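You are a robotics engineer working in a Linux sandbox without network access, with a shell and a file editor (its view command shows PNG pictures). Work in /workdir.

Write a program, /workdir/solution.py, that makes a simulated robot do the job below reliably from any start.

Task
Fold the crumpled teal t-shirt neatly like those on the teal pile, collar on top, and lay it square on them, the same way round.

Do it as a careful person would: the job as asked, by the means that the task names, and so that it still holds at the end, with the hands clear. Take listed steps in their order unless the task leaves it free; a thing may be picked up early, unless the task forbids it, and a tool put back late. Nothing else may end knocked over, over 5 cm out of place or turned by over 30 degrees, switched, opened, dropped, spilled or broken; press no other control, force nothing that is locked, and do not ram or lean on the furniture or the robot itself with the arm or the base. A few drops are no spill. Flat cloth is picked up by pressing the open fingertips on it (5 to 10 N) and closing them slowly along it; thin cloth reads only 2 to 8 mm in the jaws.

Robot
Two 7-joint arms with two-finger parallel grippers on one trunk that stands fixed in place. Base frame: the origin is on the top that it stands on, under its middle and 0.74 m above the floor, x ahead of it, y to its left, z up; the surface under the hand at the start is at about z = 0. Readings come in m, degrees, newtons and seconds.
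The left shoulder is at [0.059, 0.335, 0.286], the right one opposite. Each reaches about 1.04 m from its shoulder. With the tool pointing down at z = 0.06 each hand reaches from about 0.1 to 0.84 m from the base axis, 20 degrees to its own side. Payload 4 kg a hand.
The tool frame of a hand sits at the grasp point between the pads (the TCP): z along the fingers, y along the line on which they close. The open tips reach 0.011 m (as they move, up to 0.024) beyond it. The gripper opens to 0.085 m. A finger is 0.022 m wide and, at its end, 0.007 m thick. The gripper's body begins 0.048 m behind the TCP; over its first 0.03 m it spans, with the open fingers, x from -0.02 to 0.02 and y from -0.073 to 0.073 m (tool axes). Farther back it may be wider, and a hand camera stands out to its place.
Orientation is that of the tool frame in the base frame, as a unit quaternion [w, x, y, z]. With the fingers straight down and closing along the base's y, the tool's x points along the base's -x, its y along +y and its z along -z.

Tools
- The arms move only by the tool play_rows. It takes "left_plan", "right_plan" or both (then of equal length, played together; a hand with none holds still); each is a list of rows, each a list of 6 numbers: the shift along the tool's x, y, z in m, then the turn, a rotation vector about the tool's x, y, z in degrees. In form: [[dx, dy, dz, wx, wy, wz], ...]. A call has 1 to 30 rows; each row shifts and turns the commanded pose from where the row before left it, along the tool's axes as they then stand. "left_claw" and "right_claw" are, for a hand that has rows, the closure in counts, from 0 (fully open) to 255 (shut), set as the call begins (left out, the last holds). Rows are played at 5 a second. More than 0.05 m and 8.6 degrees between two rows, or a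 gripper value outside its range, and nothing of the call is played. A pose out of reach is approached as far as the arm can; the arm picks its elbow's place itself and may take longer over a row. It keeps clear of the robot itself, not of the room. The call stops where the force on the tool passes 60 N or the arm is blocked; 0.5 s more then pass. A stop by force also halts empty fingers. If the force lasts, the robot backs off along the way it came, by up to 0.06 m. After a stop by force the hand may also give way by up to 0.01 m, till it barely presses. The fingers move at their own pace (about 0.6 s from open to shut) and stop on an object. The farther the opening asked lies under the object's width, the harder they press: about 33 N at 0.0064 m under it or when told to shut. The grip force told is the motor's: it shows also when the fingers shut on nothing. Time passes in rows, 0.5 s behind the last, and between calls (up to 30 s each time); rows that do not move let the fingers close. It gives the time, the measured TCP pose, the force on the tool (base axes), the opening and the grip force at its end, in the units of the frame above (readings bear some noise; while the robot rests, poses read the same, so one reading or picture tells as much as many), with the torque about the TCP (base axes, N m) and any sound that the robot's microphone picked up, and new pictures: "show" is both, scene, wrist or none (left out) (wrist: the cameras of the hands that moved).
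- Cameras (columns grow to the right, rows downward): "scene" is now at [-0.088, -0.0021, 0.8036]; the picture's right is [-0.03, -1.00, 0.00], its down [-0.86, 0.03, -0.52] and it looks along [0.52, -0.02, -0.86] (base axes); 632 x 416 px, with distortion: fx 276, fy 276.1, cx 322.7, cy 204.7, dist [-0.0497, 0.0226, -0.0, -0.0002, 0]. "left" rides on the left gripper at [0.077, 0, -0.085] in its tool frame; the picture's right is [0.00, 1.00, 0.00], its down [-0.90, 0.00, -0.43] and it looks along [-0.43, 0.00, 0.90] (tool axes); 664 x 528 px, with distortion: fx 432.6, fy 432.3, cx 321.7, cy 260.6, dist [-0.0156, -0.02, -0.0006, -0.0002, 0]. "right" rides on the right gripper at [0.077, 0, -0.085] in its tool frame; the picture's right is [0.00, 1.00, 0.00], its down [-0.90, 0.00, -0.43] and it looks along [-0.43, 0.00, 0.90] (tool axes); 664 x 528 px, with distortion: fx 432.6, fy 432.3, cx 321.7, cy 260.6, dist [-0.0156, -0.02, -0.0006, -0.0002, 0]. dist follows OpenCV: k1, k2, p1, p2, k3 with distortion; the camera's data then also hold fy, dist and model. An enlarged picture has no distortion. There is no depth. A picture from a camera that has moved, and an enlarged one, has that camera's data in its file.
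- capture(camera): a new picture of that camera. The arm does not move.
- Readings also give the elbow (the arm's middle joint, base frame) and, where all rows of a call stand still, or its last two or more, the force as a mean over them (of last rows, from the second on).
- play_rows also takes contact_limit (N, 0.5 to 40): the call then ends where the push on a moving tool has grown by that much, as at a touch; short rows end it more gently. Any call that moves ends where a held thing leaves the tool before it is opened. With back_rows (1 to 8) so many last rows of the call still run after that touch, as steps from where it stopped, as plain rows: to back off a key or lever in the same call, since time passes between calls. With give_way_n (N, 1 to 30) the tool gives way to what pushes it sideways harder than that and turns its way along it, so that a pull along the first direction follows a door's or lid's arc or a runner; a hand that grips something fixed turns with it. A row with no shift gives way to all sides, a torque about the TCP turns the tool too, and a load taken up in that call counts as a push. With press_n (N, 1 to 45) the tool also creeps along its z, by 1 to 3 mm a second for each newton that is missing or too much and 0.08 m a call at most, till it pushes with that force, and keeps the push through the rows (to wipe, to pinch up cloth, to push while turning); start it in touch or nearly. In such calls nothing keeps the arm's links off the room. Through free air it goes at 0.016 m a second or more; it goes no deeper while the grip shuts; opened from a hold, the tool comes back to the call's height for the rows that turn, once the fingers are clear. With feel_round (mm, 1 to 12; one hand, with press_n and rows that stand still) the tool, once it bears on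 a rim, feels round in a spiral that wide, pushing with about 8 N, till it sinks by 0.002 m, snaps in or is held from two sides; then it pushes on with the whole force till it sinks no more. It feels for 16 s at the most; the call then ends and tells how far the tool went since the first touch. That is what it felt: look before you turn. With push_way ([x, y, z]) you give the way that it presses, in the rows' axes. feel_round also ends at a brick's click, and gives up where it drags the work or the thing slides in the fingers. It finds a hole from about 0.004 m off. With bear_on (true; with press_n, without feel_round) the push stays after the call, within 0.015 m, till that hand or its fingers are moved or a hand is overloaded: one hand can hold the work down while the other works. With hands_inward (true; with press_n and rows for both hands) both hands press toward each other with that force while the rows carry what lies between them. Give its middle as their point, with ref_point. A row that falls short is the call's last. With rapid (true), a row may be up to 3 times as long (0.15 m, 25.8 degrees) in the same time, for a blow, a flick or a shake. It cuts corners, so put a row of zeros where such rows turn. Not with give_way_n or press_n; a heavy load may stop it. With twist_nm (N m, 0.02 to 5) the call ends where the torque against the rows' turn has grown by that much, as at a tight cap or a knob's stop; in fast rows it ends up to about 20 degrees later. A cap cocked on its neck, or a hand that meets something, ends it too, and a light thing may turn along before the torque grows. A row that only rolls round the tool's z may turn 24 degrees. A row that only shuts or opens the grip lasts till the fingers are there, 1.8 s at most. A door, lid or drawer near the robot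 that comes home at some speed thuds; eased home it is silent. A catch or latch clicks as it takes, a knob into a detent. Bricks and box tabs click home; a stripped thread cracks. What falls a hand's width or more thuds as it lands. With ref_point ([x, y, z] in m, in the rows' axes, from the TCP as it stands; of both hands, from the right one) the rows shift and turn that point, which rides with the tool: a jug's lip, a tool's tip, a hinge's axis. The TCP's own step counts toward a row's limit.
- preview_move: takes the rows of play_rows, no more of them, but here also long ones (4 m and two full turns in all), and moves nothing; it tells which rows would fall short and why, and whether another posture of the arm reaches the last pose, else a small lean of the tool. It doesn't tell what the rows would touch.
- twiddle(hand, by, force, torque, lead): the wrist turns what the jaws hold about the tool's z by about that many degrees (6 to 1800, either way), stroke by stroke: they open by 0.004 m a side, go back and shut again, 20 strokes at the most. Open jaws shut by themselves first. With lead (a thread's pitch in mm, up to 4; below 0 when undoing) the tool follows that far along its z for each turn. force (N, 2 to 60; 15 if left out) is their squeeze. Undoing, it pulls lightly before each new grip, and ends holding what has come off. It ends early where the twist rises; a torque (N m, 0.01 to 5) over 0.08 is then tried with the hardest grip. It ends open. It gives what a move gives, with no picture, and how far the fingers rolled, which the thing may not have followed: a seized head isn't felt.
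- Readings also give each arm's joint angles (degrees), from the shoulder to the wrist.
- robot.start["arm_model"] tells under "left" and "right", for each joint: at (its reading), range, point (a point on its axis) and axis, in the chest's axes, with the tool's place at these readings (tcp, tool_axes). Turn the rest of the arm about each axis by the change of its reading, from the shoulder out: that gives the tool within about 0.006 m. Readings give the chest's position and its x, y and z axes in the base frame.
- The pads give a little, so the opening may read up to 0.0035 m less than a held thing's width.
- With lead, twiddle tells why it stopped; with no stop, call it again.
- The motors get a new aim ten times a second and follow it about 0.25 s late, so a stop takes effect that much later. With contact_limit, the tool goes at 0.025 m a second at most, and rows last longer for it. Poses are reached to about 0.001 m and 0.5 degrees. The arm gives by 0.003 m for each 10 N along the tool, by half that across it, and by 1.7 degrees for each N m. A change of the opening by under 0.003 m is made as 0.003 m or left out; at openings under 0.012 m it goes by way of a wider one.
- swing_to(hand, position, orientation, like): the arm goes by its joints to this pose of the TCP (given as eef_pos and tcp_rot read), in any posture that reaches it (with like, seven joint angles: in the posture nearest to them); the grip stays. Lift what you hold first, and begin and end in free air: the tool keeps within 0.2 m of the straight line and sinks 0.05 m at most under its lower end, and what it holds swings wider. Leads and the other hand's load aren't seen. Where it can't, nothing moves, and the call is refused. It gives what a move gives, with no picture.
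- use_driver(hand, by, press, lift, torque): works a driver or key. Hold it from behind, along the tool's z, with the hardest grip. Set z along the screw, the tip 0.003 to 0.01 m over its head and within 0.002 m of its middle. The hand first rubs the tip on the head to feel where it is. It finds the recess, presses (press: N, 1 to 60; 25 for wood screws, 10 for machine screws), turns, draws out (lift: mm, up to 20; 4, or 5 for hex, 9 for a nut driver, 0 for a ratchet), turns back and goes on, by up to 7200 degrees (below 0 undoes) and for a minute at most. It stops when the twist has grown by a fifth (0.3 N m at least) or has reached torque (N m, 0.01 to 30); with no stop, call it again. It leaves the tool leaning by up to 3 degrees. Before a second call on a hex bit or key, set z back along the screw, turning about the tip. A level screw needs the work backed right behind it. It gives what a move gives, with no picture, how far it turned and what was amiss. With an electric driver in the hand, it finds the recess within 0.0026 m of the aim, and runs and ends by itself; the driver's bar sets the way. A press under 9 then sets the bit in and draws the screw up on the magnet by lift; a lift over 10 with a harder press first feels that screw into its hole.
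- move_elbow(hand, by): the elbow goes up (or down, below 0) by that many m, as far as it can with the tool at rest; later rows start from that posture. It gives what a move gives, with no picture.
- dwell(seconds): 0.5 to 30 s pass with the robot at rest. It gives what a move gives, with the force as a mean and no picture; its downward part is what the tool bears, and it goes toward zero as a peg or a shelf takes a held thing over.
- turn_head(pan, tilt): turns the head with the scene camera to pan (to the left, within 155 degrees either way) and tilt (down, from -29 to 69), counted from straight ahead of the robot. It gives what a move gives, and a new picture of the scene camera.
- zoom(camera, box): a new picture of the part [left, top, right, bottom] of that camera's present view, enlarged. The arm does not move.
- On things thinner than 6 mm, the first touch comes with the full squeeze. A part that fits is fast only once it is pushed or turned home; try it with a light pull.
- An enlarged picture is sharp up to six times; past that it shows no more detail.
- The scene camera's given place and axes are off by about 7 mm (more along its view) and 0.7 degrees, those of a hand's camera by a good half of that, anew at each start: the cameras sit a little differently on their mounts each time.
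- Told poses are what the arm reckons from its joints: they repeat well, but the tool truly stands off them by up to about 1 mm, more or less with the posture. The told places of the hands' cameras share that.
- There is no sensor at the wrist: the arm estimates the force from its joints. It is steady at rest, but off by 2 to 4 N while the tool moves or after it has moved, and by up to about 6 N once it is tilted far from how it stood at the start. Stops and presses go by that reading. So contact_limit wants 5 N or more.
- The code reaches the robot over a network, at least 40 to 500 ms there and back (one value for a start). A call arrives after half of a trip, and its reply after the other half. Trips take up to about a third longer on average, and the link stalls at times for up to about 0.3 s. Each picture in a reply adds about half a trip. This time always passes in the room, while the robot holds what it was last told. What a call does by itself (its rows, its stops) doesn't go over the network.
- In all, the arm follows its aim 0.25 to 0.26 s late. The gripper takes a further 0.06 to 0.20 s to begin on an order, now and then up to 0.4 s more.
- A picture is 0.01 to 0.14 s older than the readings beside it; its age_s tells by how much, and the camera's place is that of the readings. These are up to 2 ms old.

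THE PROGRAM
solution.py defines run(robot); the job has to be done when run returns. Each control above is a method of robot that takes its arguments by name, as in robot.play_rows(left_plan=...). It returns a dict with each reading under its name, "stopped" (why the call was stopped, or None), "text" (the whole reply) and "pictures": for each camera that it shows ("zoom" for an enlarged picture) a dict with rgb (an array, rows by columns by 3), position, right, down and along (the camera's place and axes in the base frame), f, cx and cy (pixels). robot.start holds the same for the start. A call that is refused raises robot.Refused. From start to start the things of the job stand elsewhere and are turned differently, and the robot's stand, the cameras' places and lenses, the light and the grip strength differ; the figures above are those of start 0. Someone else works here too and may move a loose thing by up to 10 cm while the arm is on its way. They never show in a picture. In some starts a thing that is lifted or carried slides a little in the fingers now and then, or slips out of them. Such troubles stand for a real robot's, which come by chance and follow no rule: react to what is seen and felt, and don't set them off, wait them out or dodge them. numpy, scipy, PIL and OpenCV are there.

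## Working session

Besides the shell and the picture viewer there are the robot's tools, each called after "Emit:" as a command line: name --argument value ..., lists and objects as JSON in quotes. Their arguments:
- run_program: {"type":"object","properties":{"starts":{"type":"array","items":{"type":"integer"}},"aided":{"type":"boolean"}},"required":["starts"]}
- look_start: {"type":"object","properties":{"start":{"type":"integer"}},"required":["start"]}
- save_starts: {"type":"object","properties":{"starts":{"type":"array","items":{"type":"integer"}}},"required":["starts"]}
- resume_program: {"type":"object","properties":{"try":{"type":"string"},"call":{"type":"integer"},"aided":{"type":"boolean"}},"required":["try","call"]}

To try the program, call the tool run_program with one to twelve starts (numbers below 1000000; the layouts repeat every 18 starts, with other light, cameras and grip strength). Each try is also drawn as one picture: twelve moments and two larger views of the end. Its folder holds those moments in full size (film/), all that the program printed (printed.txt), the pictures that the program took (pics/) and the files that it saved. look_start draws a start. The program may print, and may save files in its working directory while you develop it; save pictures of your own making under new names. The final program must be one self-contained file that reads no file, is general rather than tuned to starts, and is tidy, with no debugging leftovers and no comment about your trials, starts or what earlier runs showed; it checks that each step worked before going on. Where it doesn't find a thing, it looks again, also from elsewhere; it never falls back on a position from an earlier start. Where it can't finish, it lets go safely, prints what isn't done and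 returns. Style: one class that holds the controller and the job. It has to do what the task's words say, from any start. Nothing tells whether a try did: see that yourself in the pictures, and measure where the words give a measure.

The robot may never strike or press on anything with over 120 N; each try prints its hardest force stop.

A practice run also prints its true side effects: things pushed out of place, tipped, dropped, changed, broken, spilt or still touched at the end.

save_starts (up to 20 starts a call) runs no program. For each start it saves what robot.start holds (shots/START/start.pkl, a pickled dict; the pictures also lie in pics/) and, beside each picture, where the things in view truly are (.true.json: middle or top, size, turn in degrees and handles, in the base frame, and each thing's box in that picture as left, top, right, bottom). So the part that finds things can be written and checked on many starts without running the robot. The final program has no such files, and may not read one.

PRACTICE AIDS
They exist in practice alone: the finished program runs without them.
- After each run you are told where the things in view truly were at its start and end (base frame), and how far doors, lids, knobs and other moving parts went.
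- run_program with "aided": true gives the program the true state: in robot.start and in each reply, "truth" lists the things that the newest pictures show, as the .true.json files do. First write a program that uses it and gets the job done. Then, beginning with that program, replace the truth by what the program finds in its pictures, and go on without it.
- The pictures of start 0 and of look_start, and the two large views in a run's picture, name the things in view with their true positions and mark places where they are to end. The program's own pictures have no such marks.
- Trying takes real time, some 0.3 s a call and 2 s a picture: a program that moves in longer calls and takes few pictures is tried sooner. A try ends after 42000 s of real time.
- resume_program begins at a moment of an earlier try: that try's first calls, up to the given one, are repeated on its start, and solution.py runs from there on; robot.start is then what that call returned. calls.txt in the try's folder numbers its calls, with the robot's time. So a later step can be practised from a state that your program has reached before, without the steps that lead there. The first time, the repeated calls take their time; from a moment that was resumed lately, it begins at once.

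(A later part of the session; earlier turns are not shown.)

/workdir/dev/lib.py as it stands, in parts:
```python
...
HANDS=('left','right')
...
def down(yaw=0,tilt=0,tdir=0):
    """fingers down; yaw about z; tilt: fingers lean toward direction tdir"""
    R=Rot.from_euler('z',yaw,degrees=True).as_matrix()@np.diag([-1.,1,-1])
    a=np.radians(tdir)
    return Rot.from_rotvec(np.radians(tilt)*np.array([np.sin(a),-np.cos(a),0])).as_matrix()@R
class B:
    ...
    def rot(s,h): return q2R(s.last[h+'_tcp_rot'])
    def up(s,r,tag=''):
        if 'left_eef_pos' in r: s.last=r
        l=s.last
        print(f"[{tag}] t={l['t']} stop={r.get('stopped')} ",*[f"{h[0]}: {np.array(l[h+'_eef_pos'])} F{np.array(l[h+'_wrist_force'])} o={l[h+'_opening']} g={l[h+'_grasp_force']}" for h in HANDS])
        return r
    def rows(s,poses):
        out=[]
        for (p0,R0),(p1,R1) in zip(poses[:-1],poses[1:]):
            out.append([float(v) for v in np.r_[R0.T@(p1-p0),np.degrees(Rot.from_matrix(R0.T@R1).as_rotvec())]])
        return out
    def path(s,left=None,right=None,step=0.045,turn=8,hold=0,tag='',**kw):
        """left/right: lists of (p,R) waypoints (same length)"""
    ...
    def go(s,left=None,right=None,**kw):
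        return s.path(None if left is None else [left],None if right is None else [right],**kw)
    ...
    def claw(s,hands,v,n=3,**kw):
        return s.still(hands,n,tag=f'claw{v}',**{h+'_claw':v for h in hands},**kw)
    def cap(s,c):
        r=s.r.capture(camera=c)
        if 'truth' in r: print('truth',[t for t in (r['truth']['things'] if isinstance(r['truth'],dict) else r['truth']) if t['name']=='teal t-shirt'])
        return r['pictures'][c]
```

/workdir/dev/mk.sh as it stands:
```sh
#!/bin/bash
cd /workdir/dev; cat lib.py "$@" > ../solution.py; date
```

View /workdir/pics/top0.png

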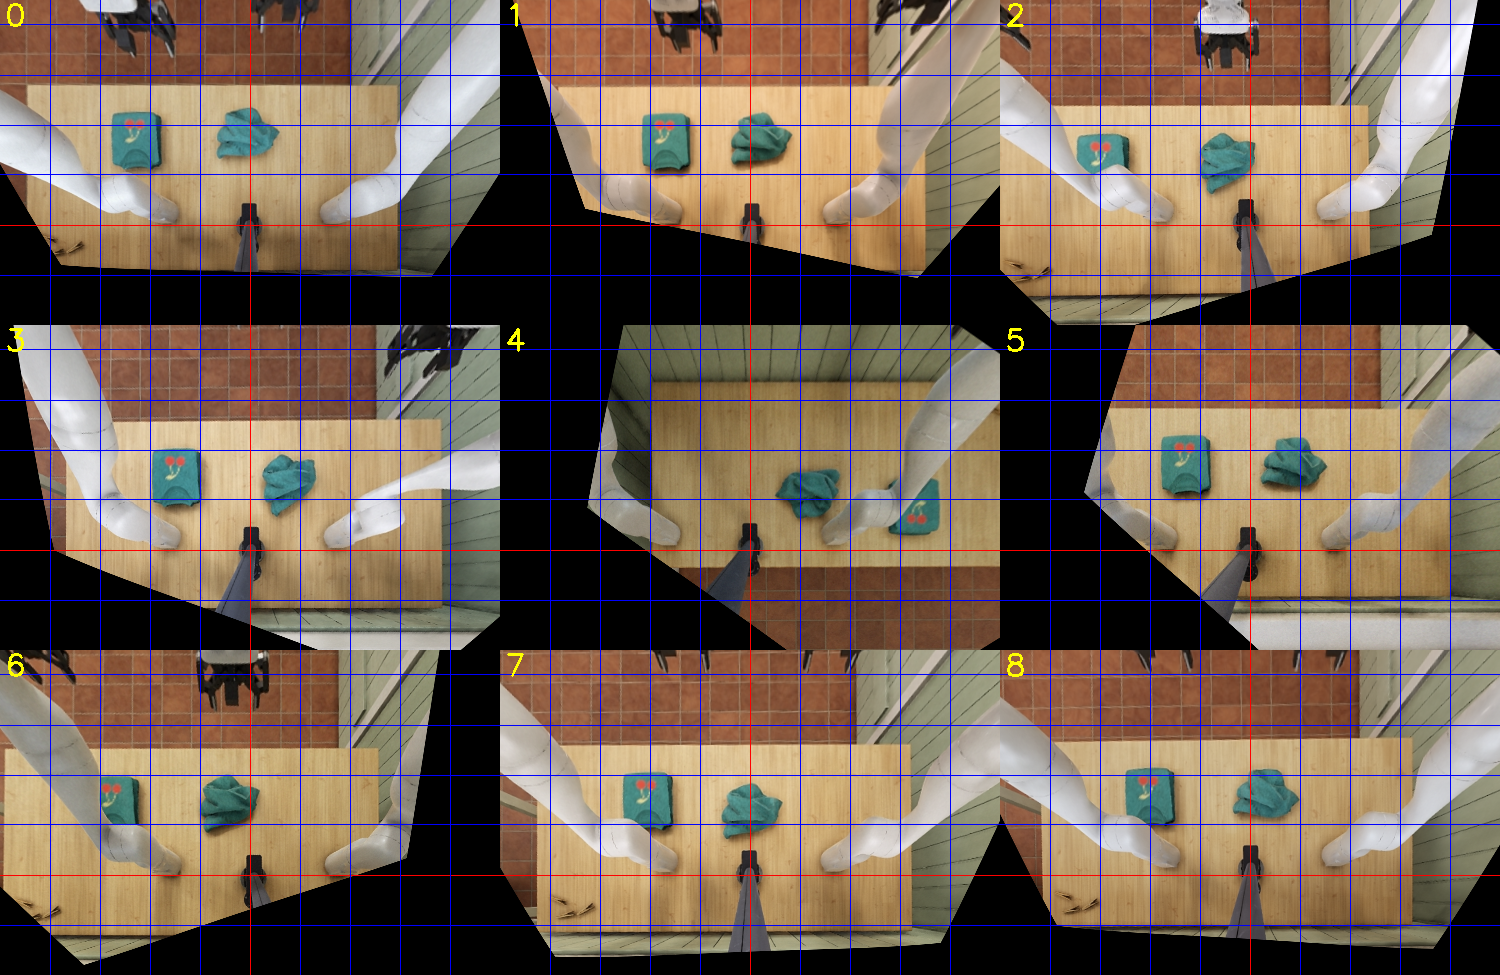

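View /workdir/pics/top1.png

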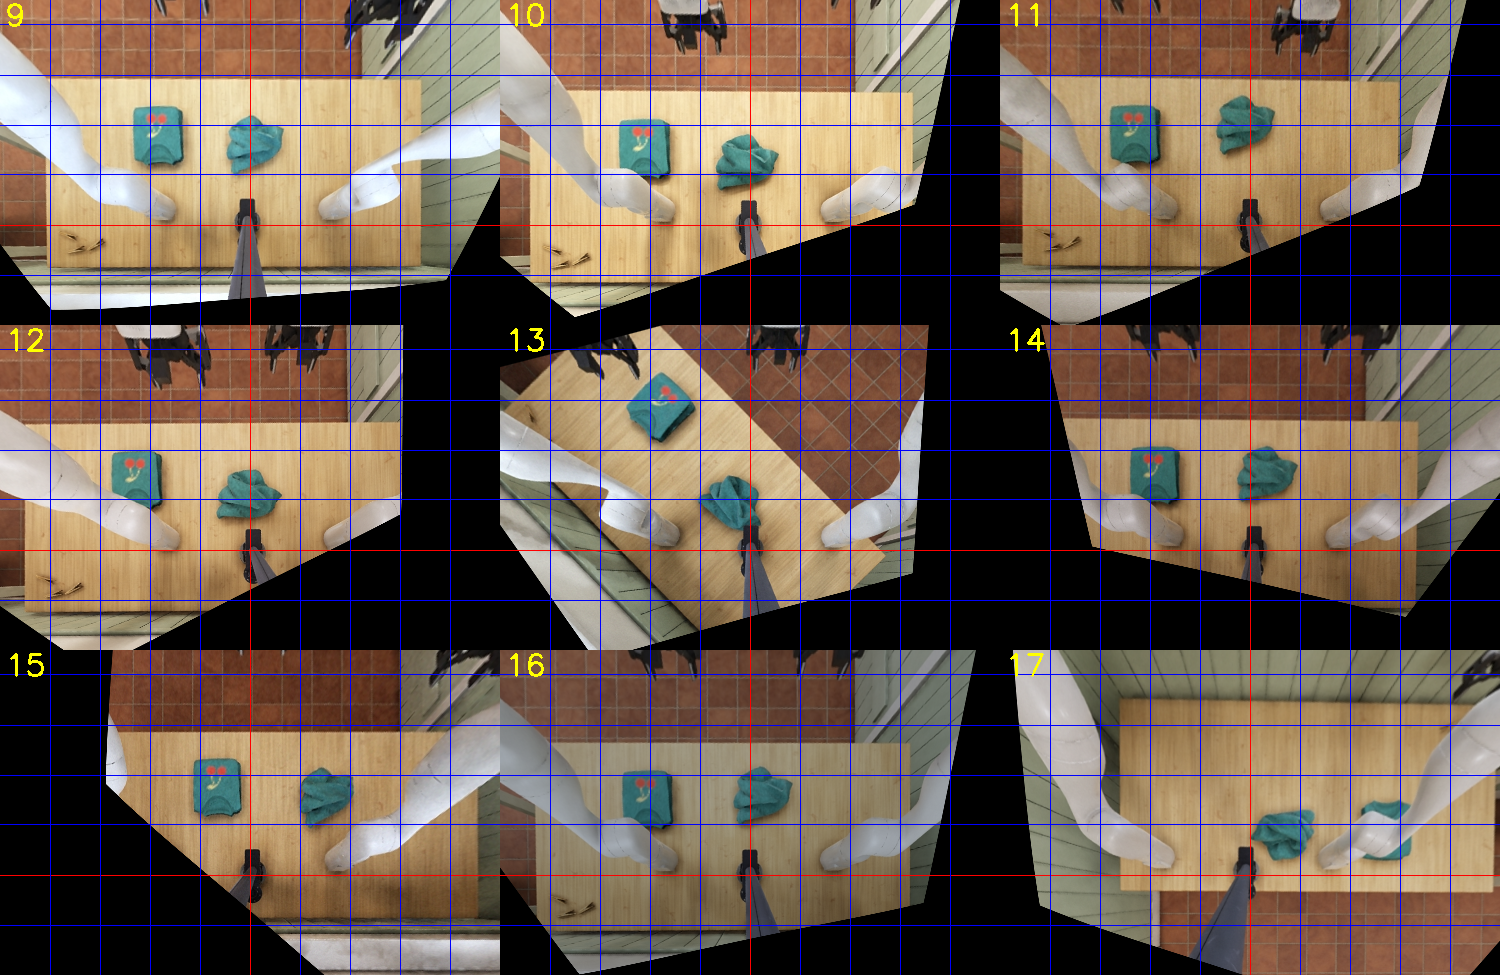

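```bash
cd /workdir/dev; cat > kin.py <<'EOF'
import numpy as np, pickle
from scipy.spatial.transform import Rotation as Rot
class Arm:
    def __init__(s,m,chest=np.array([0,0,0.2858])):
        s.at=np.radians(m['at']); s.lim=np.radians(m['range']); s.pt=np.array(m['point'])+chest; s.ax=np.array(m['axis']); s.ax/=np.linalg.norm(s.ax,axis=1)[:,None]
        s.tcp=np.array(m['tcp'])+chest; s.R=np.array(m['tool_axes']).T
    def fk(s,q):
        R=np.eye(3);t=np.zeros(3);P=[];A=[]
        for i in range(7):
            P.append(R@s.pt[i]+t);A.append(R@s.ax[i])
            Ri=Rot.from_rotvec(s.ax[i]*(q[i]-s.at[i])).as_matrix()
            t=t+R@(s.pt[i]-Ri@s.pt[i]);R=R@Ri
        return R@s.tcp+t,R@s.R,np.array(P),np.array(A)
    def ik(s,q,p,R,it=30):
        q=q.copy()
        for _ in range(it):
            p0,R0,P,A=s.fk(q)
            e=np.r_[p-p0,0.3*Rot.from_matrix(R@R0.T).as_rotvec()]
            if np.linalg.norm(e)<1e-4: break
            J=np.vstack([np.cross(A,p0-P).T,0.3*A.T])
            dq=J.T@np.linalg.solve(J@J.T+1e-4*np.eye(6),e)
            q=np.clip(q+np.clip(dq,-.2,.2),s.lim[:,0],s.lim[:,1])
        return q,np.linalg.norm(e)
EOF
python3 - <<'EOF'
import sys; sys.path.insert(0,'/workdir/dev')
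from kin import *; from lib import *
s=pickle.load(open('/workdir/shots/0/start.pkl','rb'))
a=Arm(s['arm_model']['right'])
print(a.fk(np.radians([40.4, 43.5, -13.4, 102.6, 15.9, 35.8, 116.7]))[0])
q=a.at
for p,R in [([0.36,0,0.03],down(0)),([0.36,0,0.3],down(0,20,45)),([0.36,0,0.5],down(0,40,45)),([0.36,0,0.7],down(0,50,45)),([0.36,0,0.8],down(0,60,45))]:
    q,e=a.ik(q,np.array(p),R); print(np.degrees(q).round(),e,a.fk(q)[2][3])
EOF
python3 - <<'EOF'
import re
p='/workdir/dev/lib.py'; s=open(p).read()
s=s.replace("""print(f"[{tag}] t={l['t']} stop={r.get('stopped')} ",""","""s.n+=1
        print(f"{s.n}[{tag}] t={l['t']} w={time.time()-s.t0:.0f} stop={str(r.get('stopped'))[:40]} ",""")
s=s.replace("""for h in HANDS])
        return r""","""for h in HANDS])
        for ln in r['text'].split('\\n'):
            if 'reach' in ln or 'sound' in ln or 'heard' in ln or 'short' in ln: print('     !',ln[:200])
        for t in r.get('truth') or []:
            if t['name']=='teal t-shirt': print('     truth',t['own_corners'],'neck',t['neck'],'open',t['lies_open'],'c',t['centre'],'top',t['top_z']); s.truth=t
        return r""")
s=s.replace("""        r=s.r.capture(camera=c)
        if 'truth' in r: print('truth',[t for t in (r['truth']['things'] if isinstance(r['truth'],dict) else r['truth']) if t['name']=='teal t-shirt'])
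        return r['pictures'][c]""","""        return s.up(s.r.capture(camera=c),'cap '+c)['pictures'][c]
    def head(s,pan,tilt): return s.up(s.r.turn_head(pan=pan,tilt=tilt),'head')['pictures']['scene']
import os,re
def start_no():
    return int(re.findall(r'start(\\d+)',os.getcwd())[-1])""")
open(p,'w').write(s)
EOF
cat > e2.py <<'EOF'
def run(robot):
    b=B(robot); print(os.getcwd(), time.ctime())
    try: k=start_no()//18
    except Exception:
        k=0
        while True:
            try: os.mkdir(f'/tmp/e2_{k}'); break
            except FileExistsError: k+=1
    p,yaw,z={0:([0.365,0.02],0,0.058),1:([0.285,0.115],0,0.014),2:([0.345,-0.09],90,0.014),3:([0.46,0.0],0,0.014)}[k]
    b.go(left=([0.36,0.44,0.3],down(0)),right=([*p,0.10],down(yaw)),right_claw=100)
    b.go(right=([*p,z],down(yaw)),step=0.03)
    b.claw(['right'],255,n=2)
    b.path(right=[([0.36,0.0,0.3],down(0,20,45)),([0.36,0.0,0.75],down(0,55,45))])
    b.head(0,42)
    R=b.rot('right'); d=R.T@np.array([0,0,0.1]); z0=[0.]*6
    rows=[[*(-d),0,0,0],[*d,0,0,0]]*4+[z0]*2
    b.up(robot.play_rows(right_plan=[[float(v) for v in r] for r in rows],rapid=True,show='scene'),'shake')
    b.path(right=[([0.33,0.2,0.5],down(0,35,45)),([0.33,-0.1,0.2],down(0,10,45)),([0.33,-0.3,0.04],down(0))])
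    b.head(0,62)
    print(time.ctime())
EOF
./mk.sh e2.py
```

```text
[0.3611 0.0205 0.0284]
[ 36.  43. -18. 106.  21.  35. 113.] 8.797096277727884e-07 [ 0.2942 -0.1693  0.5962]
[ 15.   9. -38. 104.  11.  50. 123.] 3.617023413124578e-06 [ 0.1225 -0.3201  0.7019]
[  0. -11. -37.  91. -12.  58. 144.] 1.5685112285279776e-06 [-0.0233 -0.337   0.6983]
[ -0.  -6. -39.  56.  -7.  78. 138.] 7.269605571193609e-06 [ 0.0125 -0.3365  0.7039]
[  2.  -1. -45.  39.   1.  82. 133.] 1.6311367645000638e-05 [ 0.0468 -0.3377  0.7064]
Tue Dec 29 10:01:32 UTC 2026
```

Emit:
run_program --starts '[0,18,36,54]' --aided true

```text
start 0: the program ran to its end; ended at 28 s after 8 calls; force stops 0; side effects: child tee is still touched; picture: runs/003_start0/film.png
truly, at the start (base frame, m): teal t-shirt middle [0.361, 0.02, 0.026], its own corners (two of the hem, then the upper outer ends) [[0.344, 0.029, 0.001], [0.37, -0.033, 0.001], [0.387, -0.071, 0.005], [0.305, 0.101, 0.001]], the middle of its top edge [0.346, -0.094, 0.001], 23% lying open; folded teal t-shirt middle [0.332, 0.443, 0.031], turned 91.0 degrees; folded teal t-shirt middle [0.334, 0.44, 0.01], turned 89.0 degrees
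truly, at the end (base frame, m): teal t-shirt middle [0.312, -0.199, 0.02], its own corners (two of the hem, then the upper outer ends) [[0.361, -0.053, 0.01], [0.302, -0.052, 0.002], [0.299, -0.143, 0.001], [0.226, -0.131, 0.01]], the middle of its top edge [0.314, -0.201, 0.007], 27% lying open; folded teal t-shirt middle [0.332, 0.443, 0.031], turned 91.0 degrees; folded teal t-shirt middle [0.334, 0.44, 0.01], turned 89.0 degrees
F[0.8 0.  1.4] o=0.0524 g=0.1
     truth [[0.344, 0.029, 0.001], [0.37, -0.033, 0.001], [0.387, -0.071, 0.005], [0.305, 0.101, 0.001]] neck [0.346, -0.094, 0.001] open 0.23 c [0.361, 0.02, 0.026] top 0.073
2[] t=4.0 w=24 stop=None  l: [0.3603 0.4398 0.2998] F[1.4 0.  0.3] o=0.0852 g=0.0 r: [0.3661 0.0198 0.0589] F[1.6 2.5 0.2] o=0.0524 g=0.1
     truth [[0.344, 0.029, 0.001], [0.37, -0.033, 0.001], [0.387, -0.072, 0.005], [0.305, 0.101, 0.001]] neck [0.347, -0.095, 0.001] open 0.24 c [0.361, 0.02, 0.022] top 0.061
3[claw255] t=9.8 w=204 stop=None  l: [0.3603 0.4398 0.2997] F[ 1.3 -0.1  0.4] o=0.0852 g=0.0 r: [0.3654 0.02   0.0588] F[ 0.5  1.4 -0.1] o=0.0064 g=10.5
     truth [[0.344, 0.029, 0.001], [0.371, -0.033, 0.001], [0.388, -0.071, 0.007], [0.305, 0.101, 0.001]] neck [0.347, -0.096, 0.002] open 0.24 c [0.361, 0.02, 0.021] top 0.066
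4[] t=13.6 w=329 stop=None  l: [0.3603 0.4398 0.2998] F[ 1.2 -0.1  0.3] o=0.0852 g=0.0 r: [ 0.3603 -0.      0.7497] F[ 0.9  2.  -0.4] o=0.006 g=9.3
     truth [[0.397, 0.034, 0.489], [0.403, 0.0, 0.485], [0.395, -0.018, 0.543], [0.325, 0.065, 0.582]] neck [0.395, -0.058, 0.604] open 0.15 c [0.379, 0.021, 0.629] top 0.754
5[head] t=14.9 w=348 stop=None  l: [0.3603 0.4398 0.2997] F[ 1.2 -0.2  0.3] o=0.0852 g=0.1 r: [ 0.3601 -0.      0.7494] F[0.4 1.3 1.2] o=0.006 g=9.3
     truth [[0.398, 0.037, 0.489], [0.405, 0.003, 0.485], [0.397, -0.015, 0.542], [0.324, 0.068, 0.583]] neck [0.394, -0.06, 0.604] open 0.15 c [0.379, 0.022, 0.629] top 0.754
6[shake] t=20.5 w=419 stop=None  l: [0.3603 0.4398 0.2997] F[ 0.9 -0.6  0. ] o=0.0852 g=0.1 r: [ 0.3604 -0.0001  0.7494] F[0.3 1.4 1.4] o=0.006 g=9.4
     truth [[0.394, 0.03, 0.484], [0.401, 0.0, 0.482], [0.381, -0.009, 0.533], [0.296, 0.038, 0.541]] neck [0.384, -0.037, 0.592] open 0.14 c [0.374, 0.02, 0.622] top 0.754
7[] t=26.1 w=561 stop=None  l: [0.3602 0.4398 0.2996] F[ 0.5 -0.3  0.1] o=0.0852 g=0.0 r: [ 0.3285 -0.2974  0.0398] F[1.  3.2 2.2] o=0.0048 g=32.8
     truth [[0.361, -0.053, 0.01], [0.302, -0.052, 0.002], [0.299, -0.143, 0.001], [0.227, -0.131, 0.01]] neck [0.314, -0.201, 0.007] open 0.27 c [0.311, -0.199, 0.02] top 0.059
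8[head] t=27.4 w=595 stop=None  l: [0.3602 0.4399 0.2996] F[ 0.5 -0.4  0.1] o=0.0852 g=0.1 r: [ 0.3287 -0.297   0.0393] F[0.5 1.4 2.2] o=0.0048 g=32.8
     truth [[0.361, -0.053, 0.01], [0.302, -0.052, 0.002], [0.299, -0.143, 0.001], [0.226, -0.131, 0.01]] neck [0.314, -0.201, 0.007] open 0.27 c [0.312, -0.199, 0.02] top 0.059
Tue Dec 29 10:11:56 2026

start 18: the program ran to its end; ended at 28 s after 8 calls; force stops 0; side effects: child tee is still touched; picture: runs/003_start18/film.png
truly, at the start (base frame, m): teal t-shirt middle [0.361, 0.02, 0.026], its own corners (two of the hem, then the upper outer ends) [[0.344, 0.029, 0.001], [0.37, -0.033, 0.001], [0.387, -0.071, 0.005], [0.305, 0.101, 0.001]], the middle of its top edge [0.346, -0.094, 0.001], 23% lying open; folded teal t-shirt middle [0.332, 0.443, 0.031], turned 91.0 degrees; folded teal t-shirt middle [0.334, 0.44, 0.01], turned 89.0 degrees
truly, at the end (base frame, m): teal t-shirt middle [0.328, -0.12, 0.017], its own corners (two of the hem, then the upper outer ends) [[0.416, -0.129, 0.004], [0.317, 0.024, 0.003], [0.27, 0.092, 0.006], [0.354, -0.3, 0.015]], the middle of its top edge [0.395, -0.112, 0.027], 31% lying open; folded teal t-shirt middle [0.332, 0.443, 0.031], turned 91.0 degrees; folded teal t-shirt middle [0.334, 0.44, 0.01], turned 89.0 degrees
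[-0.5  0.4  0.7] o=0.0523 g=0.0
     truth [[0.344, 0.029, 0.001], [0.37, -0.033, 0.001], [0.387, -0.071, 0.005], [0.305, 0.101, 0.001]] neck [0.346, -0.094, 0.001] open 0.23 c [0.361, 0.02, 0.026] top 0.073
2[] t=5.1 w=26 stop=None  l: [0.3609 0.4391 0.3006] F[ 1.4 -0.7 -1.7] o=0.0852 g=0.1 r: [0.286  0.1146 0.0215] F[-1.  -3.8 16.2] o=0.054 g=4.4
     truth [[0.344, 0.029, 0.001], [0.37, -0.033, 0.001], [0.387, -0.071, 0.006], [0.309, 0.107, 0.001]] neck [0.346, -0.093, 0.002] open 0.25 c [0.36, 0.021, 0.024] top 0.07
3[claw255] t=8.5 w=105 stop=None  l: [0.3609 0.4391 0.3006] F[ 1.2 -0.7 -1.7] o=0.0852 g=0.0 r: [0.286  0.1213 0.0264] F[-1.3  1.9 20.5] o=0.0041 g=35.4
     truth [[0.344, 0.029, 0.001], [0.37, -0.032, 0.001], [0.385, -0.07, 0.007], [0.306, 0.123, 0.003]] neck [0.329, -0.07, 0.002] open 0.25 c [0.358, 0.029, 0.023] top 0.068
4[] t=13.3 w=302 stop=None  l: [0.361  0.4391 0.3005] F[ 1.2 -0.7 -1.8] o=0.0852 g=0.0 r: [0.3718 0.005  0.7361] F[1.6 0.7 0.7] o=0.0041 g=36.1
     truth [[0.485, -0.004, 0.471], [0.352, -0.062, 0.306], [0.366, 0.054, 0.299], [0.401, 0.017, 0.733]] neck [0.462, 0.015, 0.519] open 0.12 c [0.394, 0.007, 0.513] top 0.751
5[head] t=14.8 w=334 stop=None  l: [0.361  0.4391 0.3005] F[ 1.3 -0.6 -1.8] o=0.0852 g=0.0 r: [0.3716 0.0049 0.7363] F[1.4 0.9 1.2] o=0.0041 g=36.2
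     truth [[0.485, -0.002, 0.471], [0.352, -0.059, 0.306], [0.365, 0.055, 0.3], [0.401, 0.017, 0.733]] neck [0.462, 0.017, 0.519] open 0.12 c [0.394, 0.008, 0.514] top 0.751
6[shake] t=20.4 w=434 stop=None  l: [0.361  0.4391 0.3005] F[ 2.2 -0.5 -2. ] o=0.0852 g=0.0 r: [0.3715 0.005  0.7369] F[ 1.4  0.5 -0.3] o=0.0041 g=36.0
     truth [[0.48, -0.015, 0.469], [0.345, -0.046, 0.303], [0.37, 0.055, 0.299], [0.401, 0.017, 0.733]] neck [0.461, 0.01, 0.52] open 0.11 c [0.395, 0.009, 0.512] top 0.752
7[] t=26.6 w=628 stop=None  l: [0.361  0.4391 0.3005] F[ 2.2 -0.9 -1.9] o=0.0852 g=0.1 r: [ 0.3352 -0.3021  0.0419] F[-0.6  0.1  0.3] o=0.0036 g=35.7
     truth [[0.416, -0.129, 0.004], [0.317, 0.024, 0.003], [0.27, 0.092, 0.006], [0.354, -0.3, 0.015]] neck [0.395, -0.112, 0.027] open 0.31 c [0.328, -0.12, 0.017] top 0.05
8[head] t=28.1 w=673 stop=None  l: [0.361  0.4391 0.3005] F[ 2.2 -1.1 -2. ] o=0.0852 g=0.0 r: [ 0.3351 -0.302   0.0417] F[-0.5  0.2  0.3] o=0.0036 g=35.7
     truth [[0.416, -0.129, 0.004], [0.317, 0.024, 0.003], [0.27, 0.092, 0.006], [0.354, -0.3, 0.015]] neck [0.395, -0.112, 0.027] open 0.31 c [0.328, -0.12, 0.017] top 0.05
Tue Dec 29 10:13:16 2026

start 36: the program ran to its end; ended at 32 s after 8 calls; force stops 0; side effects: child tee is still touched; picture: runs/003_start36/film.png
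truly, at the start (base frame, m): teal t-shirt middle [0.361, 0.02, 0.026], its own corners (two of the hem, then the upper outer ends) [[0.344, 0.029, 0.001], [0.37, -0.033, 0.001], [0.387, -0.071, 0.005], [0.305, 0.101, 0.001]], the middle of its top edge [0.346, -0.094, 0.001], 23% lying open; folded teal t-shirt middle [0.332, 0.443, 0.031], turned 91.0 degrees; folded teal t-shirt middle [0.334, 0.44, 0.01], turned 89.0 degrees
truly, at the end (base frame, m): teal t-shirt middle [0.369, -0.156, 0.02], its own corners (two of the hem, then the upper outer ends) [[0.415, 0.032, 0.002], [0.363, 0.019, 0.008], [0.284, -0.18, 0.002], [0.329, -0.099, 0.001]], the middle of its top edge [0.322, -0.3, 0.014], 29% lying open; folded teal t-shirt middle [0.332, 0.443, 0.031], turned 91.0 degrees; folded teal t-shirt middle [0.334, 0.44, 0.01], turned 89.0 degrees
2  1.9  1.4] o=0.0526 g=0.2
     truth [[0.344, 0.029, 0.001], [0.37, -0.033, 0.001], [0.387, -0.071, 0.005], [0.305, 0.101, 0.001]] neck [0.346, -0.094, 0.001] open 0.23 c [0.361, 0.02, 0.026] top 0.073
2[] t=4.7 w=30 stop=None  l: [0.3602 0.44   0.2997] F[ 0.3 -0.9 -0.8] o=0.0853 g=0.0 r: [ 0.3477 -0.0895  0.0218] F[ 2.3  0.4 18.3] o=0.0551 g=5.8
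     truth [[0.344, 0.029, 0.001], [0.37, -0.031, 0.001], [0.385, -0.07, 0.001], [0.305, 0.101, 0.001]] neck [0.344, -0.103, 0.002] open 0.24 c [0.361, 0.019, 0.024] top 0.07
3[claw255] t=8.1 w=121 stop=None  l: [0.3601 0.44   0.2997] F[ 0.3 -0.7 -0.9] o=0.0853 g=0.1 r: [ 0.3444 -0.0876  0.027 ] F[-3.2  0.9 33.4] o=0.0047 g=29.7
     truth [[0.344, 0.029, 0.001], [0.37, -0.031, 0.001], [0.372, -0.069, 0.001], [0.305, 0.101, 0.001]] neck [0.344, -0.095, 0.001] open 0.23 c [0.359, 0.019, 0.023] top 0.069
4[] t=13.5 w=327 stop=None  l: [0.3602 0.44   0.2996] F[ 0.2 -0.9 -0.9] o=0.0853 g=0.1 r: [0.3701 0.0042 0.7362] F[ 1.   3.1 -0.1] o=0.004 g=29.9
     truth [[0.452, 0.034, 0.374], [0.392, 0.03, 0.379], [0.367, -0.013, 0.526], [0.362, 0.062, 0.539]] neck [0.378, 0.022, 0.716] open 0.11 c [0.41, 0.015, 0.572] top 0.747
5[head] t=15.1 w=358 stop=None  l: [0.3602 0.44   0.2996] F[ 0.3 -0.7 -1. ] o=0.0853 g=0.1 r: [0.3703 0.004  0.7358] F[0.9 3.  0.2] o=0.004 g=29.4
     truth [[0.454, 0.033, 0.374], [0.394, 0.029, 0.378], [0.369, -0.014, 0.526], [0.363, 0.062, 0.539]] neck [0.379, 0.021, 0.715] open 0.11 c [0.411, 0.014, 0.571] top 0.746
6[shake] t=23.1 w=543 stop=None  l: [0.3602 0.44   0.2996] F[ 0.3 -0.7 -0.5] o=0.0853 g=0.0 r: [0.3709 0.0043 0.7355] F[ 0.1  3.5 -1.1] o=0.004 g=29.5
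     truth [[0.452, 0.027, 0.372], [0.393, 0.023, 0.375], [0.365, -0.011, 0.525], [0.366, 0.064, 0.537]] neck [0.379, 0.022, 0.715] open 0.11 c [0.41, 0.013, 0.57] top 0.746
7[] t=29.7 w=668 stop=None  l: [0.3602 0.44   0.2996] F[ 0.  -0.7 -1.5] o=0.0853 g=0.1 r: [ 0.3304 -0.3006  0.0405] F[0.3 1.5 2.5] o=0.0036 g=29.9
     truth [[0.415, 0.032, 0.002], [0.363, 0.019, 0.008], [0.284, -0.18, 0.002], [0.329, -0.099, 0.001]] neck [0.322, -0.3, 0.014] open 0.29 c [0.369, -0.156, 0.02] top 0.058
8[head] t=31.2 w=702 stop=None  l: [0.3602 0.44   0.2996] F[ 0.1 -0.5 -1.1] o=0.0853 g=0.1 r: [ 0.3303 -0.3006  0.0406] F[0.3 1.4 2.5] o=0.0036 g=30.5
     truth [[0.415, 0.032, 0.002], [0.363, 0.019, 0.008], [0.284, -0.18, 0.002], [0.329, -0.099, 0.001]] neck [0.322, -0.3, 0.014] open 0.29 c [0.369, -0.156, 0.02] top 0.058
Tue Dec 29 10:13:45 2026

start 54: the program ran to its end; ended at 28 s after 8 calls; force stops 0; side effects: child tee is still touched; picture: runs/003_start54/film.png
truly, at the start (base frame, m): teal t-shirt middle [0.361, 0.02, 0.026], its own corners (two of the hem, then the upper outer ends) [[0.344, 0.029, 0.001], [0.37, -0.033, 0.001], [0.387, -0.071, 0.005], [0.305, 0.101, 0.001]], the middle of its top edge [0.346, -0.094, 0.001], 23% lying open; folded teal t-shirt middle [0.332, 0.443, 0.031], turned 91.0 degrees; folded teal t-shirt middle [0.334, 0.44, 0.01], turned 89.0 degrees
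truly, at the end (base frame, m): teal t-shirt middle [0.298, -0.118, 0.016], its own corners (two of the hem, then the upper outer ends) [[0.257, -0.245, 0.002], [0.282, -0.257, 0.001], [0.209, 0.021, 0.001], [0.303, -0.023, 0.001]], the middle of its top edge [0.302, 0.04, 0.002], 36% lying open; folded teal t-shirt middle [0.332, 0.443, 0.031], turned 91.0 degrees; folded teal t-shirt middle [0.334, 0.44, 0.01], turned 89.0 degrees
 -0.6  1.3] o=0.052 g=0.0
     truth [[0.344, 0.029, 0.001], [0.37, -0.033, 0.001], [0.387, -0.071, 0.005], [0.305, 0.101, 0.001]] neck [0.346, -0.094, 0.001] open 0.23 c [0.361, 0.02, 0.026] top 0.073
2[] t=4.7 w=34 stop=None  l: [0.3597 0.44   0.3002] F[ 1.  -0.7 -0.5] o=0.0853 g=0.1 r: [0.4624 0.002  0.0233] F[ 1.   1.2 15.1] o=0.0484 g=0.0
     truth [[0.344, 0.029, 0.001], [0.373, -0.032, 0.001], [0.39, -0.071, 0.005], [0.305, 0.101, 0.001]] neck [0.346, -0.094, 0.001] open 0.23 c [0.362, 0.02, 0.025] top 0.073
3[claw255] t=7.2 w=91 stop=None  l: [0.3597 0.44   0.3003] F[ 1.  -0.6 -0.6] o=0.0853 g=0.1 r: [0.4634 0.0051 0.0264] F[ 0.9  3.2 19.9] o=0.0072 g=20.0
     truth [[0.344, 0.029, 0.001], [0.378, -0.028, 0.001], [0.393, -0.07, 0.006], [0.305, 0.101, 0.001]] neck [0.346, -0.094, 0.001] open 0.23 c [0.364, 0.019, 0.025] top 0.073
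4[] t=11.6 w=255 stop=None  l: [0.3598 0.44   0.3002] F[ 0.9 -0.8 -0.5] o=0.0853 g=0.1 r: [0.3632 0.0037 0.7387] F[0.2 1.9 1. ] o=0.0064 g=17.7
     truth [[0.332, -0.032, 0.591], [0.362, -0.007, 0.626], [0.32, 0.12, 0.39], [0.349, -0.018, 0.354]] neck [0.352, 0.055, 0.361] open 0.1 c [0.359, 0.03, 0.522] top 0.74
5[head] t=13.0 w=320 stop=None  l: [0.3598 0.4401 0.3001] F[ 1.  -0.8 -0.5] o=0.0853 g=0.1 r: [0.3636 0.0035 0.7392] F[0.  2.3 1.3] o=0.0064 g=17.2
     truth [[0.333, -0.036, 0.593], [0.362, -0.006, 0.626], [0.297, 0.104, 0.388], [0.369, -0.017, 0.353]] neck [0.341, 0.046, 0.363] open 0.1 c [0.359, 0.032, 0.522] top 0.741
6[shake] t=19.6 w=435 stop=None  l: [0.3598 0.4401 0.3001] F[ 1.  -0.6 -0.5] o=0.0853 g=0.1 r: [0.3632 0.0047 0.7379] F[0.2 2.3 2.5] o=0.0064 g=17.5
     truth [[0.335, -0.032, 0.589], [0.362, -0.002, 0.623], [0.299, 0.11, 0.387], [0.36, -0.016, 0.351]] neck [0.344, 0.052, 0.361] open 0.1 c [0.358, 0.032, 0.52] top 0.739
7[] t=25.9 w=606 stop=None  l: [0.3598 0.4401 0.3002] F[ 1.  -0.2 -0.5] o=0.0853 g=0.1 r: [ 0.3294 -0.3014  0.0411] F[-0.2  0.4  1.7] o=0.0064 g=16.7
     truth [[0.257, -0.245, 0.002], [0.282, -0.257, 0.001], [0.209, 0.021, 0.001], [0.303, -0.023, 0.001]] neck [0.302, 0.04, 0.002] open 0.36 c [0.298, -0.118, 0.016] top 0.046
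8[head] t=27.5 w=639 stop=None  l: [0.3598 0.4401 0.3001] F[ 0.9 -0.1 -0.4] o=0.0853 g=0.1 r: [ 0.3293 -0.3014  0.0411] F[-0.6  0.5  1.6] o=0.0064 g=16.5
     truth [[0.257, -0.245, 0.002], [0.282, -0.257, 0.001], [0.209, 0.021, 0.001], [0.303, -0.023, 0.001]] neck [0.302, 0.04, 0.002] open 0.36 c [0.298, -0.118, 0.016] top 0.046
Tue Dec 29 10:12:41 2026
```

```bash
cd /workdir/runs; for d in 00[3-9]*; do echo $d; cut -c1-260 $d/printed.txt; done
```

```text
003_start0
/workdir/runs/003_start0 Tue Dec 29 10:02:01 2026
1[] t=3.0 w=4 stop=None  l: [0.3601 0.4403 0.2996] F[ 1.4 -0.1  0.2] o=0.0852 g=0.0 r: [0.3645 0.0197 0.0998] F[0.8 0.  1.4] o=0.0524 g=0.1
     truth [[0.344, 0.029, 0.001], [0.37, -0.033, 0.001], [0.387, -0.071, 0.005], [0.305, 0.101, 0.001]] neck [0.346, -0.094, 0.001] open 0.23 c [0.361, 0.02, 0.026] top 0.073
2[] t=4.0 w=24 stop=None  l: [0.3603 0.4398 0.2998] F[1.4 0.  0.3] o=0.0852 g=0.0 r: [0.3661 0.0198 0.0589] F[1.6 2.5 0.2] o=0.0524 g=0.1
     truth [[0.344, 0.029, 0.001], [0.37, -0.033, 0.001], [0.387, -0.072, 0.005], [0.305, 0.101, 0.001]] neck [0.347, -0.095, 0.001] open 0.24 c [0.361, 0.02, 0.022] top 0.061
3[claw255] t=9.8 w=204 stop=None  l: [0.3603 0.4398 0.2997] F[ 1.3 -0.1  0.4] o=0.0852 g=0.0 r: [0.3654 0.02   0.0588] F[ 0.5  1.4 -0.1] o=0.0064 g=10.5
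     truth [[0.344, 0.029, 0.001], [0.371, -0.033, 0.001], [0.388, -0.071, 0.007], [0.305, 0.101, 0.001]] neck [0.347, -0.096, 0.002] open 0.24 c [0.361, 0.02, 0.021] top 0.066
4[] t=13.6 w=329 stop=None  l: [0.3603 0.4398 0.2998] F[ 1.2 -0.1  0.3] o=0.0852 g=0.0 r: [ 0.3603 -0.      0.7497] F[ 0.9  2.  -0.4] o=0.006 g=9.3
     truth [[0.397, 0.034, 0.489], [0.403, 0.0, 0.485], [0.395, -0.018, 0.543], [0.325, 0.065, 0.582]] neck [0.395, -0.058, 0.604] open 0.15 c [0.379, 0.021, 0.629] top 0.754
5[head] t=14.9 w=348 stop=None  l: [0.3603 0.4398 0.2997] F[ 1.2 -0.2  0.3] o=0.0852 g=0.1 r: [ 0.3601 -0.      0.7494] F[0.4 1.3 1.2] o=0.006 g=9.3
     truth [[0.398, 0.037, 0.489], [0.405, 0.003, 0.485], [0.397, -0.015, 0.542], [0.324, 0.068, 0.583]] neck [0.394, -0.06, 0.604] open 0.15 c [0.379, 0.022, 0.629] top 0.754
6[shake] t=20.5 w=419 stop=None  l: [0.3603 0.4398 0.2997] F[ 0.9 -0.6  0. ] o=0.0852 g=0.1 r: [ 0.3604 -0.0001  0.7494] F[0.3 1.4 1.4] o=0.006 g=9.4
     truth [[0.394, 0.03, 0.484], [0.401, 0.0, 0.482], [0.381, -0.009, 0.533], [0.296, 0.038, 0.541]] neck [0.384, -0.037, 0.592] open 0.14 c [0.374, 0.02, 0.622] top 0.754
7[] t=26.1 w=561 stop=None  l: [0.3602 0.4398 0.2996] F[ 0.5 -0.3  0.1] o=0.0852 g=0.0 r: [ 0.3285 -0.2974  0.0398] F[1.  3.2 2.2] o=0.0048 g=32.8
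     truth [[0.361, -0.053, 0.01], [0.302, -0.052, 0.002], [0.299, -0.143, 0.001], [0.227, -0.131, 0.01]] neck [0.314, -0.201, 0.007] open 0.27 c [0.311, -0.199, 0.02] top 0.059
8[head] t=27.4 w=595 stop=None  l: [0.3602 0.4399 0.2996] F[ 0.5 -0.4  0.1] o=0.0852 g=0.1 r: [ 0.3287 -0.297   0.0393] F[0.5 1.4 2.2] o=0.0048 g=32.8
     truth [[0.361, -0.053, 0.01], [0.302, -0.052, 0.002], [0.299, -0.143, 0.001], [0.226, -0.131, 0.01]] neck [0.314, -0.201, 0.007] open 0.27 c [0.312, -0.199, 0.02] top 0.059
Tue Dec 29 10:11:56 2026
003_start18
/workdir/runs/003_start18 Tue Dec 29 10:02:02 2026
1[] t=3.8 w=5 stop=None  l: [0.361  0.4392 0.3005] F[ 1.3 -0.8 -2. ] o=0.0852 g=0.0 r: [0.2857 0.1146 0.1003] F[-0.5  0.4  0.7] o=0.0523 g=0.0
     truth [[0.344, 0.029, 0.001], [0.37, -0.033, 0.001], [0.387, -0.071, 0.005], [0.305, 0.101, 0.001]] neck [0.346, -0.094, 0.001] open 0.23 c [0.361, 0.02, 0.026] top 0.073
2[] t=5.1 w=26 stop=None  l: [0.3609 0.4391 0.3006] F[ 1.4 -0.7 -1.7] o=0.0852 g=0.1 r: [0.286  0.1146 0.0215] F[-1.  -3.8 16.2] o=0.054 g=4.4
     truth [[0.344, 0.029, 0.001], [0.37, -0.033, 0.001], [0.387, -0.071, 0.006], [0.309, 0.107, 0.001]] neck [0.346, -0.093, 0.002] open 0.25 c [0.36, 0.021, 0.024] top 0.07
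3[claw255] t=8.5 w=105 stop=None  l: [0.3609 0.4391 0.3006] F[ 1.2 -0.7 -1.7] o=0.0852 g=0.0 r: [0.286  0.1213 0.0264] F[-1.3  1.9 20.5] o=0.0041 g=35.4
     truth [[0.344, 0.029, 0.001], [0.37, -0.032, 0.001], [0.385, -0.07, 0.007], [0.306, 0.123, 0.003]] neck [0.329, -0.07, 0.002] open 0.25 c [0.358, 0.029, 0.023] top 0.068
4[] t=13.3 w=302 stop=None  l: [0.361  0.4391 0.3005] F[ 1.2 -0.7 -1.8] o=0.0852 g=0.0 r: [0.3718 0.005  0.7361] F[1.6 0.7 0.7] o=0.0041 g=36.1
     truth [[0.485, -0.004, 0.471], [0.352, -0.062, 0.306], [0.366, 0.054, 0.299], [0.401, 0.017, 0.733]] neck [0.462, 0.015, 0.519] open 0.12 c [0.394, 0.007, 0.513] top 0.751
5[head] t=14.8 w=334 stop=None  l: [0.361  0.4391 0.3005] F[ 1.3 -0.6 -1.8] o=0.0852 g=0.0 r: [0.3716 0.0049 0.7363] F[1.4 0.9 1.2] o=0.0041 g=36.2
     truth [[0.485, -0.002, 0.471], [0.352, -0.059, 0.306], [0.365, 0.055, 0.3], [0.401, 0.017, 0.733]] neck [0.462, 0.017, 0.519] open 0.12 c [0.394, 0.008, 0.514] top 0.751
6[shake] t=20.4 w=434 stop=None  l: [0.361  0.4391 0.3005] F[ 2.2 -0.5 -2. ] o=0.0852 g=0.0 r: [0.3715 0.005  0.7369] F[ 1.4  0.5 -0.3] o=0.0041 g=36.0
     truth [[0.48, -0.015, 0.469], [0.345, -0.046, 0.303], [0.37, 0.055, 0.299], [0.401, 0.017, 0.733]] neck [0.461, 0.01, 0.52] open 0.11 c [0.395, 0.009, 0.512] top 0.752
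7[] t=26.6 w=628 stop=None  l: [0.361  0.4391 0.3005] F[ 2.2 -0.9 -1.9] o=0.0852 g=0.1 r: [ 0.3352 -0.3021  0.0419] F[-0.6  0.1  0.3] o=0.0036 g=35.7
     truth [[0.416, -0.129, 0.004], [0.317, 0.024, 0.003], [0.27, 0.092, 0.006], [0.354, -0.3, 0.015]] neck [0.395, -0.112, 0.027] open 0.31 c [0.328, -0.12, 0.017] top 0.05
8[head] t=28.1 w=673 stop=None  l: [0.361  0.4391 0.3005] F[ 2.2 -1.1 -2. ] o=0.0852 g=0.0 r: [ 0.3351 -0.302   0.0417] F[-0.5  0.2  0.3] o=0.0036 g=35.7
     truth [[0.416, -0.129, 0.004], [0.317, 0.024, 0.003], [0.27, 0.092, 0.006], [0.354, -0.3, 0.015]] neck [0.395, -0.112, 0.027] open 0.31 c [0.328, -0.12, 0.017] top 0.05
Tue Dec 29 10:13:16 2026
003_start36
/workdir/runs/003_start36 Tue Dec 29 10:02:03 2026
1[] t=3.3 w=5 stop=None  l: [0.3599 0.4403 0.2994] F[ 0.3 -0.5 -0.8] o=0.0853 g=0.1 r: [ 0.3444 -0.0894  0.0998] F[-0.2  1.9  1.4] o=0.0526 g=0.2
     truth [[0.344, 0.029, 0.001], [0.37, -0.033, 0.001], [0.387, -0.071, 0.005], [0.305, 0.101, 0.001]] neck [0.346, -0.094, 0.001] open 0.23 c [0.361, 0.02, 0.026] top 0.073
2[] t=4.7 w=30 stop=None  l: [0.3602 0.44   0.2997] F[ 0.3 -0.9 -0.8] o=0.0853 g=0.0 r: [ 0.3477 -0.0895  0.0218] F[ 2.3  0.4 18.3] o=0.0551 g=5.8
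     truth [[0.344, 0.029, 0.001], [0.37, -0.031, 0.001], [0.385, -0.07, 0.001], [0.305, 0.101, 0.001]] neck [0.344, -0.103, 0.002] open 0.24 c [0.361, 0.019, 0.024] top 0.07
3[claw255] t=8.1 w=121 stop=None  l: [0.3601 0.44   0.2997] F[ 0.3 -0.7 -0.9] o=0.0853 g=0.1 r: [ 0.3444 -0.0876  0.027 ] F[-3.2  0.9 33.4] o=0.0047 g=29.7
     truth [[0.344, 0.029, 0.001], [0.37, -0.031, 0.001], [0.372, -0.069, 0.001], [0.305, 0.101, 0.001]] neck [0.344, -0.095, 0.001] open 0.23 c [0.359, 0.019, 0.023] top 0.069
4[] t=13.5 w=327 stop=None  l: [0.3602 0.44   0.2996] F[ 0.2 -0.9 -0.9] o=0.0853 g=0.1 r: [0.3701 0.0042 0.7362] F[ 1.   3.1 -0.1] o=0.004 g=29.9
     truth [[0.452, 0.034, 0.374], [0.392, 0.03, 0.379], [0.367, -0.013, 0.526], [0.362, 0.062, 0.539]] neck [0.378, 0.022, 0.716] open 0.11 c [0.41, 0.015, 0.572] top 0.747
5[head] t=15.1 w=358 stop=None  l: [0.3602 0.44   0.2996] F[ 0.3 -0.7 -1. ] o=0.0853 g=0.1 r: [0.3703 0.004  0.7358] F[0.9 3.  0.2] o=0.004 g=29.4
     truth [[0.454, 0.033, 0.374], [0.394, 0.029, 0.378], [0.369, -0.014, 0.526], [0.363, 0.062, 0.539]] neck [0.379, 0.021, 0.715] open 0.11 c [0.411, 0.014, 0.571] top 0.746
6[shake] t=23.1 w=543 stop=None  l: [0.3602 0.44   0.2996] F[ 0.3 -0.7 -0.5] o=0.0853 g=0.0 r: [0.3709 0.0043 0.7355] F[ 0.1  3.5 -1.1] o=0.004 g=29.5
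     truth [[0.452, 0.027, 0.372], [0.393, 0.023, 0.375], [0.365, -0.011, 0.525], [0.366, 0.064, 0.537]] neck [0.379, 0.022, 0.715] open 0.11 c [0.41, 0.013, 0.57] top 0.746
7[] t=29.7 w=668 stop=None  l: [0.3602 0.44   0.2996] F[ 0.  -0.7 -1.5] o=0.0853 g=0.1 r: [ 0.3304 -0.3006  0.0405] F[0.3 1.5 2.5] o=0.0036 g=29.9
     truth [[0.415, 0.032, 0.002], [0.363, 0.019, 0.008], [0.284, -0.18, 0.002], [0.329, -0.099, 0.001]] neck [0.322, -0.3, 0.014] open 0.29 c [0.369, -0.156, 0.02] top 0.058
8[head] t=31.2 w=702 stop=None  l: [0.3602 0.44   0.2996] F[ 0.1 -0.5 -1.1] o=0.0853 g=0.1 r: [ 0.3303 -0.3006  0.0406] F[0.3 1.4 2.5] o=0.0036 g=30.5
     truth [[0.415, 0.032, 0.002], [0.363, 0.019, 0.008], [0.284, -0.18, 0.002], [0.329, -0.099, 0.001]] neck [0.322, -0.3, 0.014] open 0.29 c [0.369, -0.156, 0.02] top 0.058
Tue Dec 29 10:13:45 2026
003_start54
/workdir/runs/003_start54 Tue Dec 29 10:02:02 2026
1[] t=2.7 w=3 stop=None  l: [0.3598 0.44   0.3002] F[ 1.  -0.7 -0.5] o=0.0853 g=0.1 r: [ 0.4596 -0.0002  0.1002] F[ 1.1 -0.6  1.3] o=0.052 g=0.0
     truth [[0.344, 0.029, 0.001], [0.37, -0.033, 0.001], [0.387, -0.071, 0.005], [0.305, 0.101, 0.001]] neck [0.346, -0.094, 0.001] open 0.23 c [0.361, 0.02, 0.026] top 0.073
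2[] t=4.7 w=34 stop=None  l: [0.3597 0.44   0.3002] F[ 1.  -0.7 -0.5] o=0.0853 g=0.1 r: [0.4624 0.002  0.0233] F[ 1.   1.2 15.1] o=0.0484 g=0.0
     truth [[0.344, 0.029, 0.001], [0.373, -0.032, 0.001], [0.39, -0.071, 0.005], [0.305, 0.101, 0.001]] neck [0.346, -0.094, 0.001] open 0.23 c [0.362, 0.02, 0.025] top 0.073
3[claw255] t=7.2 w=91 stop=None  l: [0.3597 0.44   0.3003] F[ 1.  -0.6 -0.6] o=0.0853 g=0.1 r: [0.4634 0.0051 0.0264] F[ 0.9  3.2 19.9] o=0.0072 g=20.0
     truth [[0.344, 0.029, 0.001], [0.378, -0.028, 0.001], [0.393, -0.07, 0.006], [0.305, 0.101, 0.001]] neck [0.346, -0.094, 0.001] open 0.23 c [0.364, 0.019, 0.025] top 0.073
4[] t=11.6 w=255 stop=None  l: [0.3598 0.44   0.3002] F[ 0.9 -0.8 -0.5] o=0.0853 g=0.1 r: [0.3632 0.0037 0.7387] F[0.2 1.9 1. ] o=0.0064 g=17.7
     truth [[0.332, -0.032, 0.591], [0.362, -0.007, 0.626], [0.32, 0.12, 0.39], [0.349, -0.018, 0.354]] neck [0.352, 0.055, 0.361] open 0.1 c [0.359, 0.03, 0.522] top 0.74
5[head] t=13.0 w=320 stop=None  l: [0.3598 0.4401 0.3001] F[ 1.  -0.8 -0.5] o=0.0853 g=0.1 r: [0.3636 0.0035 0.7392] F[0.  2.3 1.3] o=0.0064 g=17.2
     truth [[0.333, -0.036, 0.593], [0.362, -0.006, 0.626], [0.297, 0.104, 0.388], [0.369, -0.017, 0.353]] neck [0.341, 0.046, 0.363] open 0.1 c [0.359, 0.032, 0.522] top 0.741
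6[shake] t=19.6 w=435 stop=None  l: [0.3598 0.4401 0.3001] F[ 1.  -0.6 -0.5] o=0.0853 g=0.1 r: [0.3632 0.0047 0.7379] F[0.2 2.3 2.5] o=0.0064 g=17.5
     truth [[0.335, -0.032, 0.589], [0.362, -0.002, 0.623], [0.299, 0.11, 0.387], [0.36, -0.016, 0.351]] neck [0.344, 0.052, 0.361] open 0.1 c [0.358, 0.032, 0.52] top 0.739
7[] t=25.9 w=606 stop=None  l: [0.3598 0.4401 0.3002] F[ 1.  -0.2 -0.5] o=0.0853 g=0.1 r: [ 0.3294 -0.3014  0.0411] F[-0.2  0.4  1.7] o=0.0064 g=16.7
     truth [[0.257, -0.245, 0.002], [0.282, -0.257, 0.001], [0.209, 0.021, 0.001], [0.303, -0.023, 0.001]] neck [0.302, 0.04, 0.002] open 0.36 c [0.298, -0.118, 0.016] top 0.046
8[head] t=27.5 w=639 stop=None  l: [0.3598 0.4401 0.3001] F[ 0.9 -0.1 -0.4] o=0.0853 g=0.1 r: [ 0.3293 -0.3014  0.0411] F[-0.6  0.5  1.6] o=0.0064 g=16.5
     truth [[0.257, -0.245, 0.002], [0.282, -0.257, 0.001], [0.209, 0.021, 0.001], [0.303, -0.023, 0.001]] neck [0.302, 0.04, 0.002] open 0.36 c [0.298, -0.118, 0.016] top 0.046
Tue Dec 29 10:12:41 2026
```

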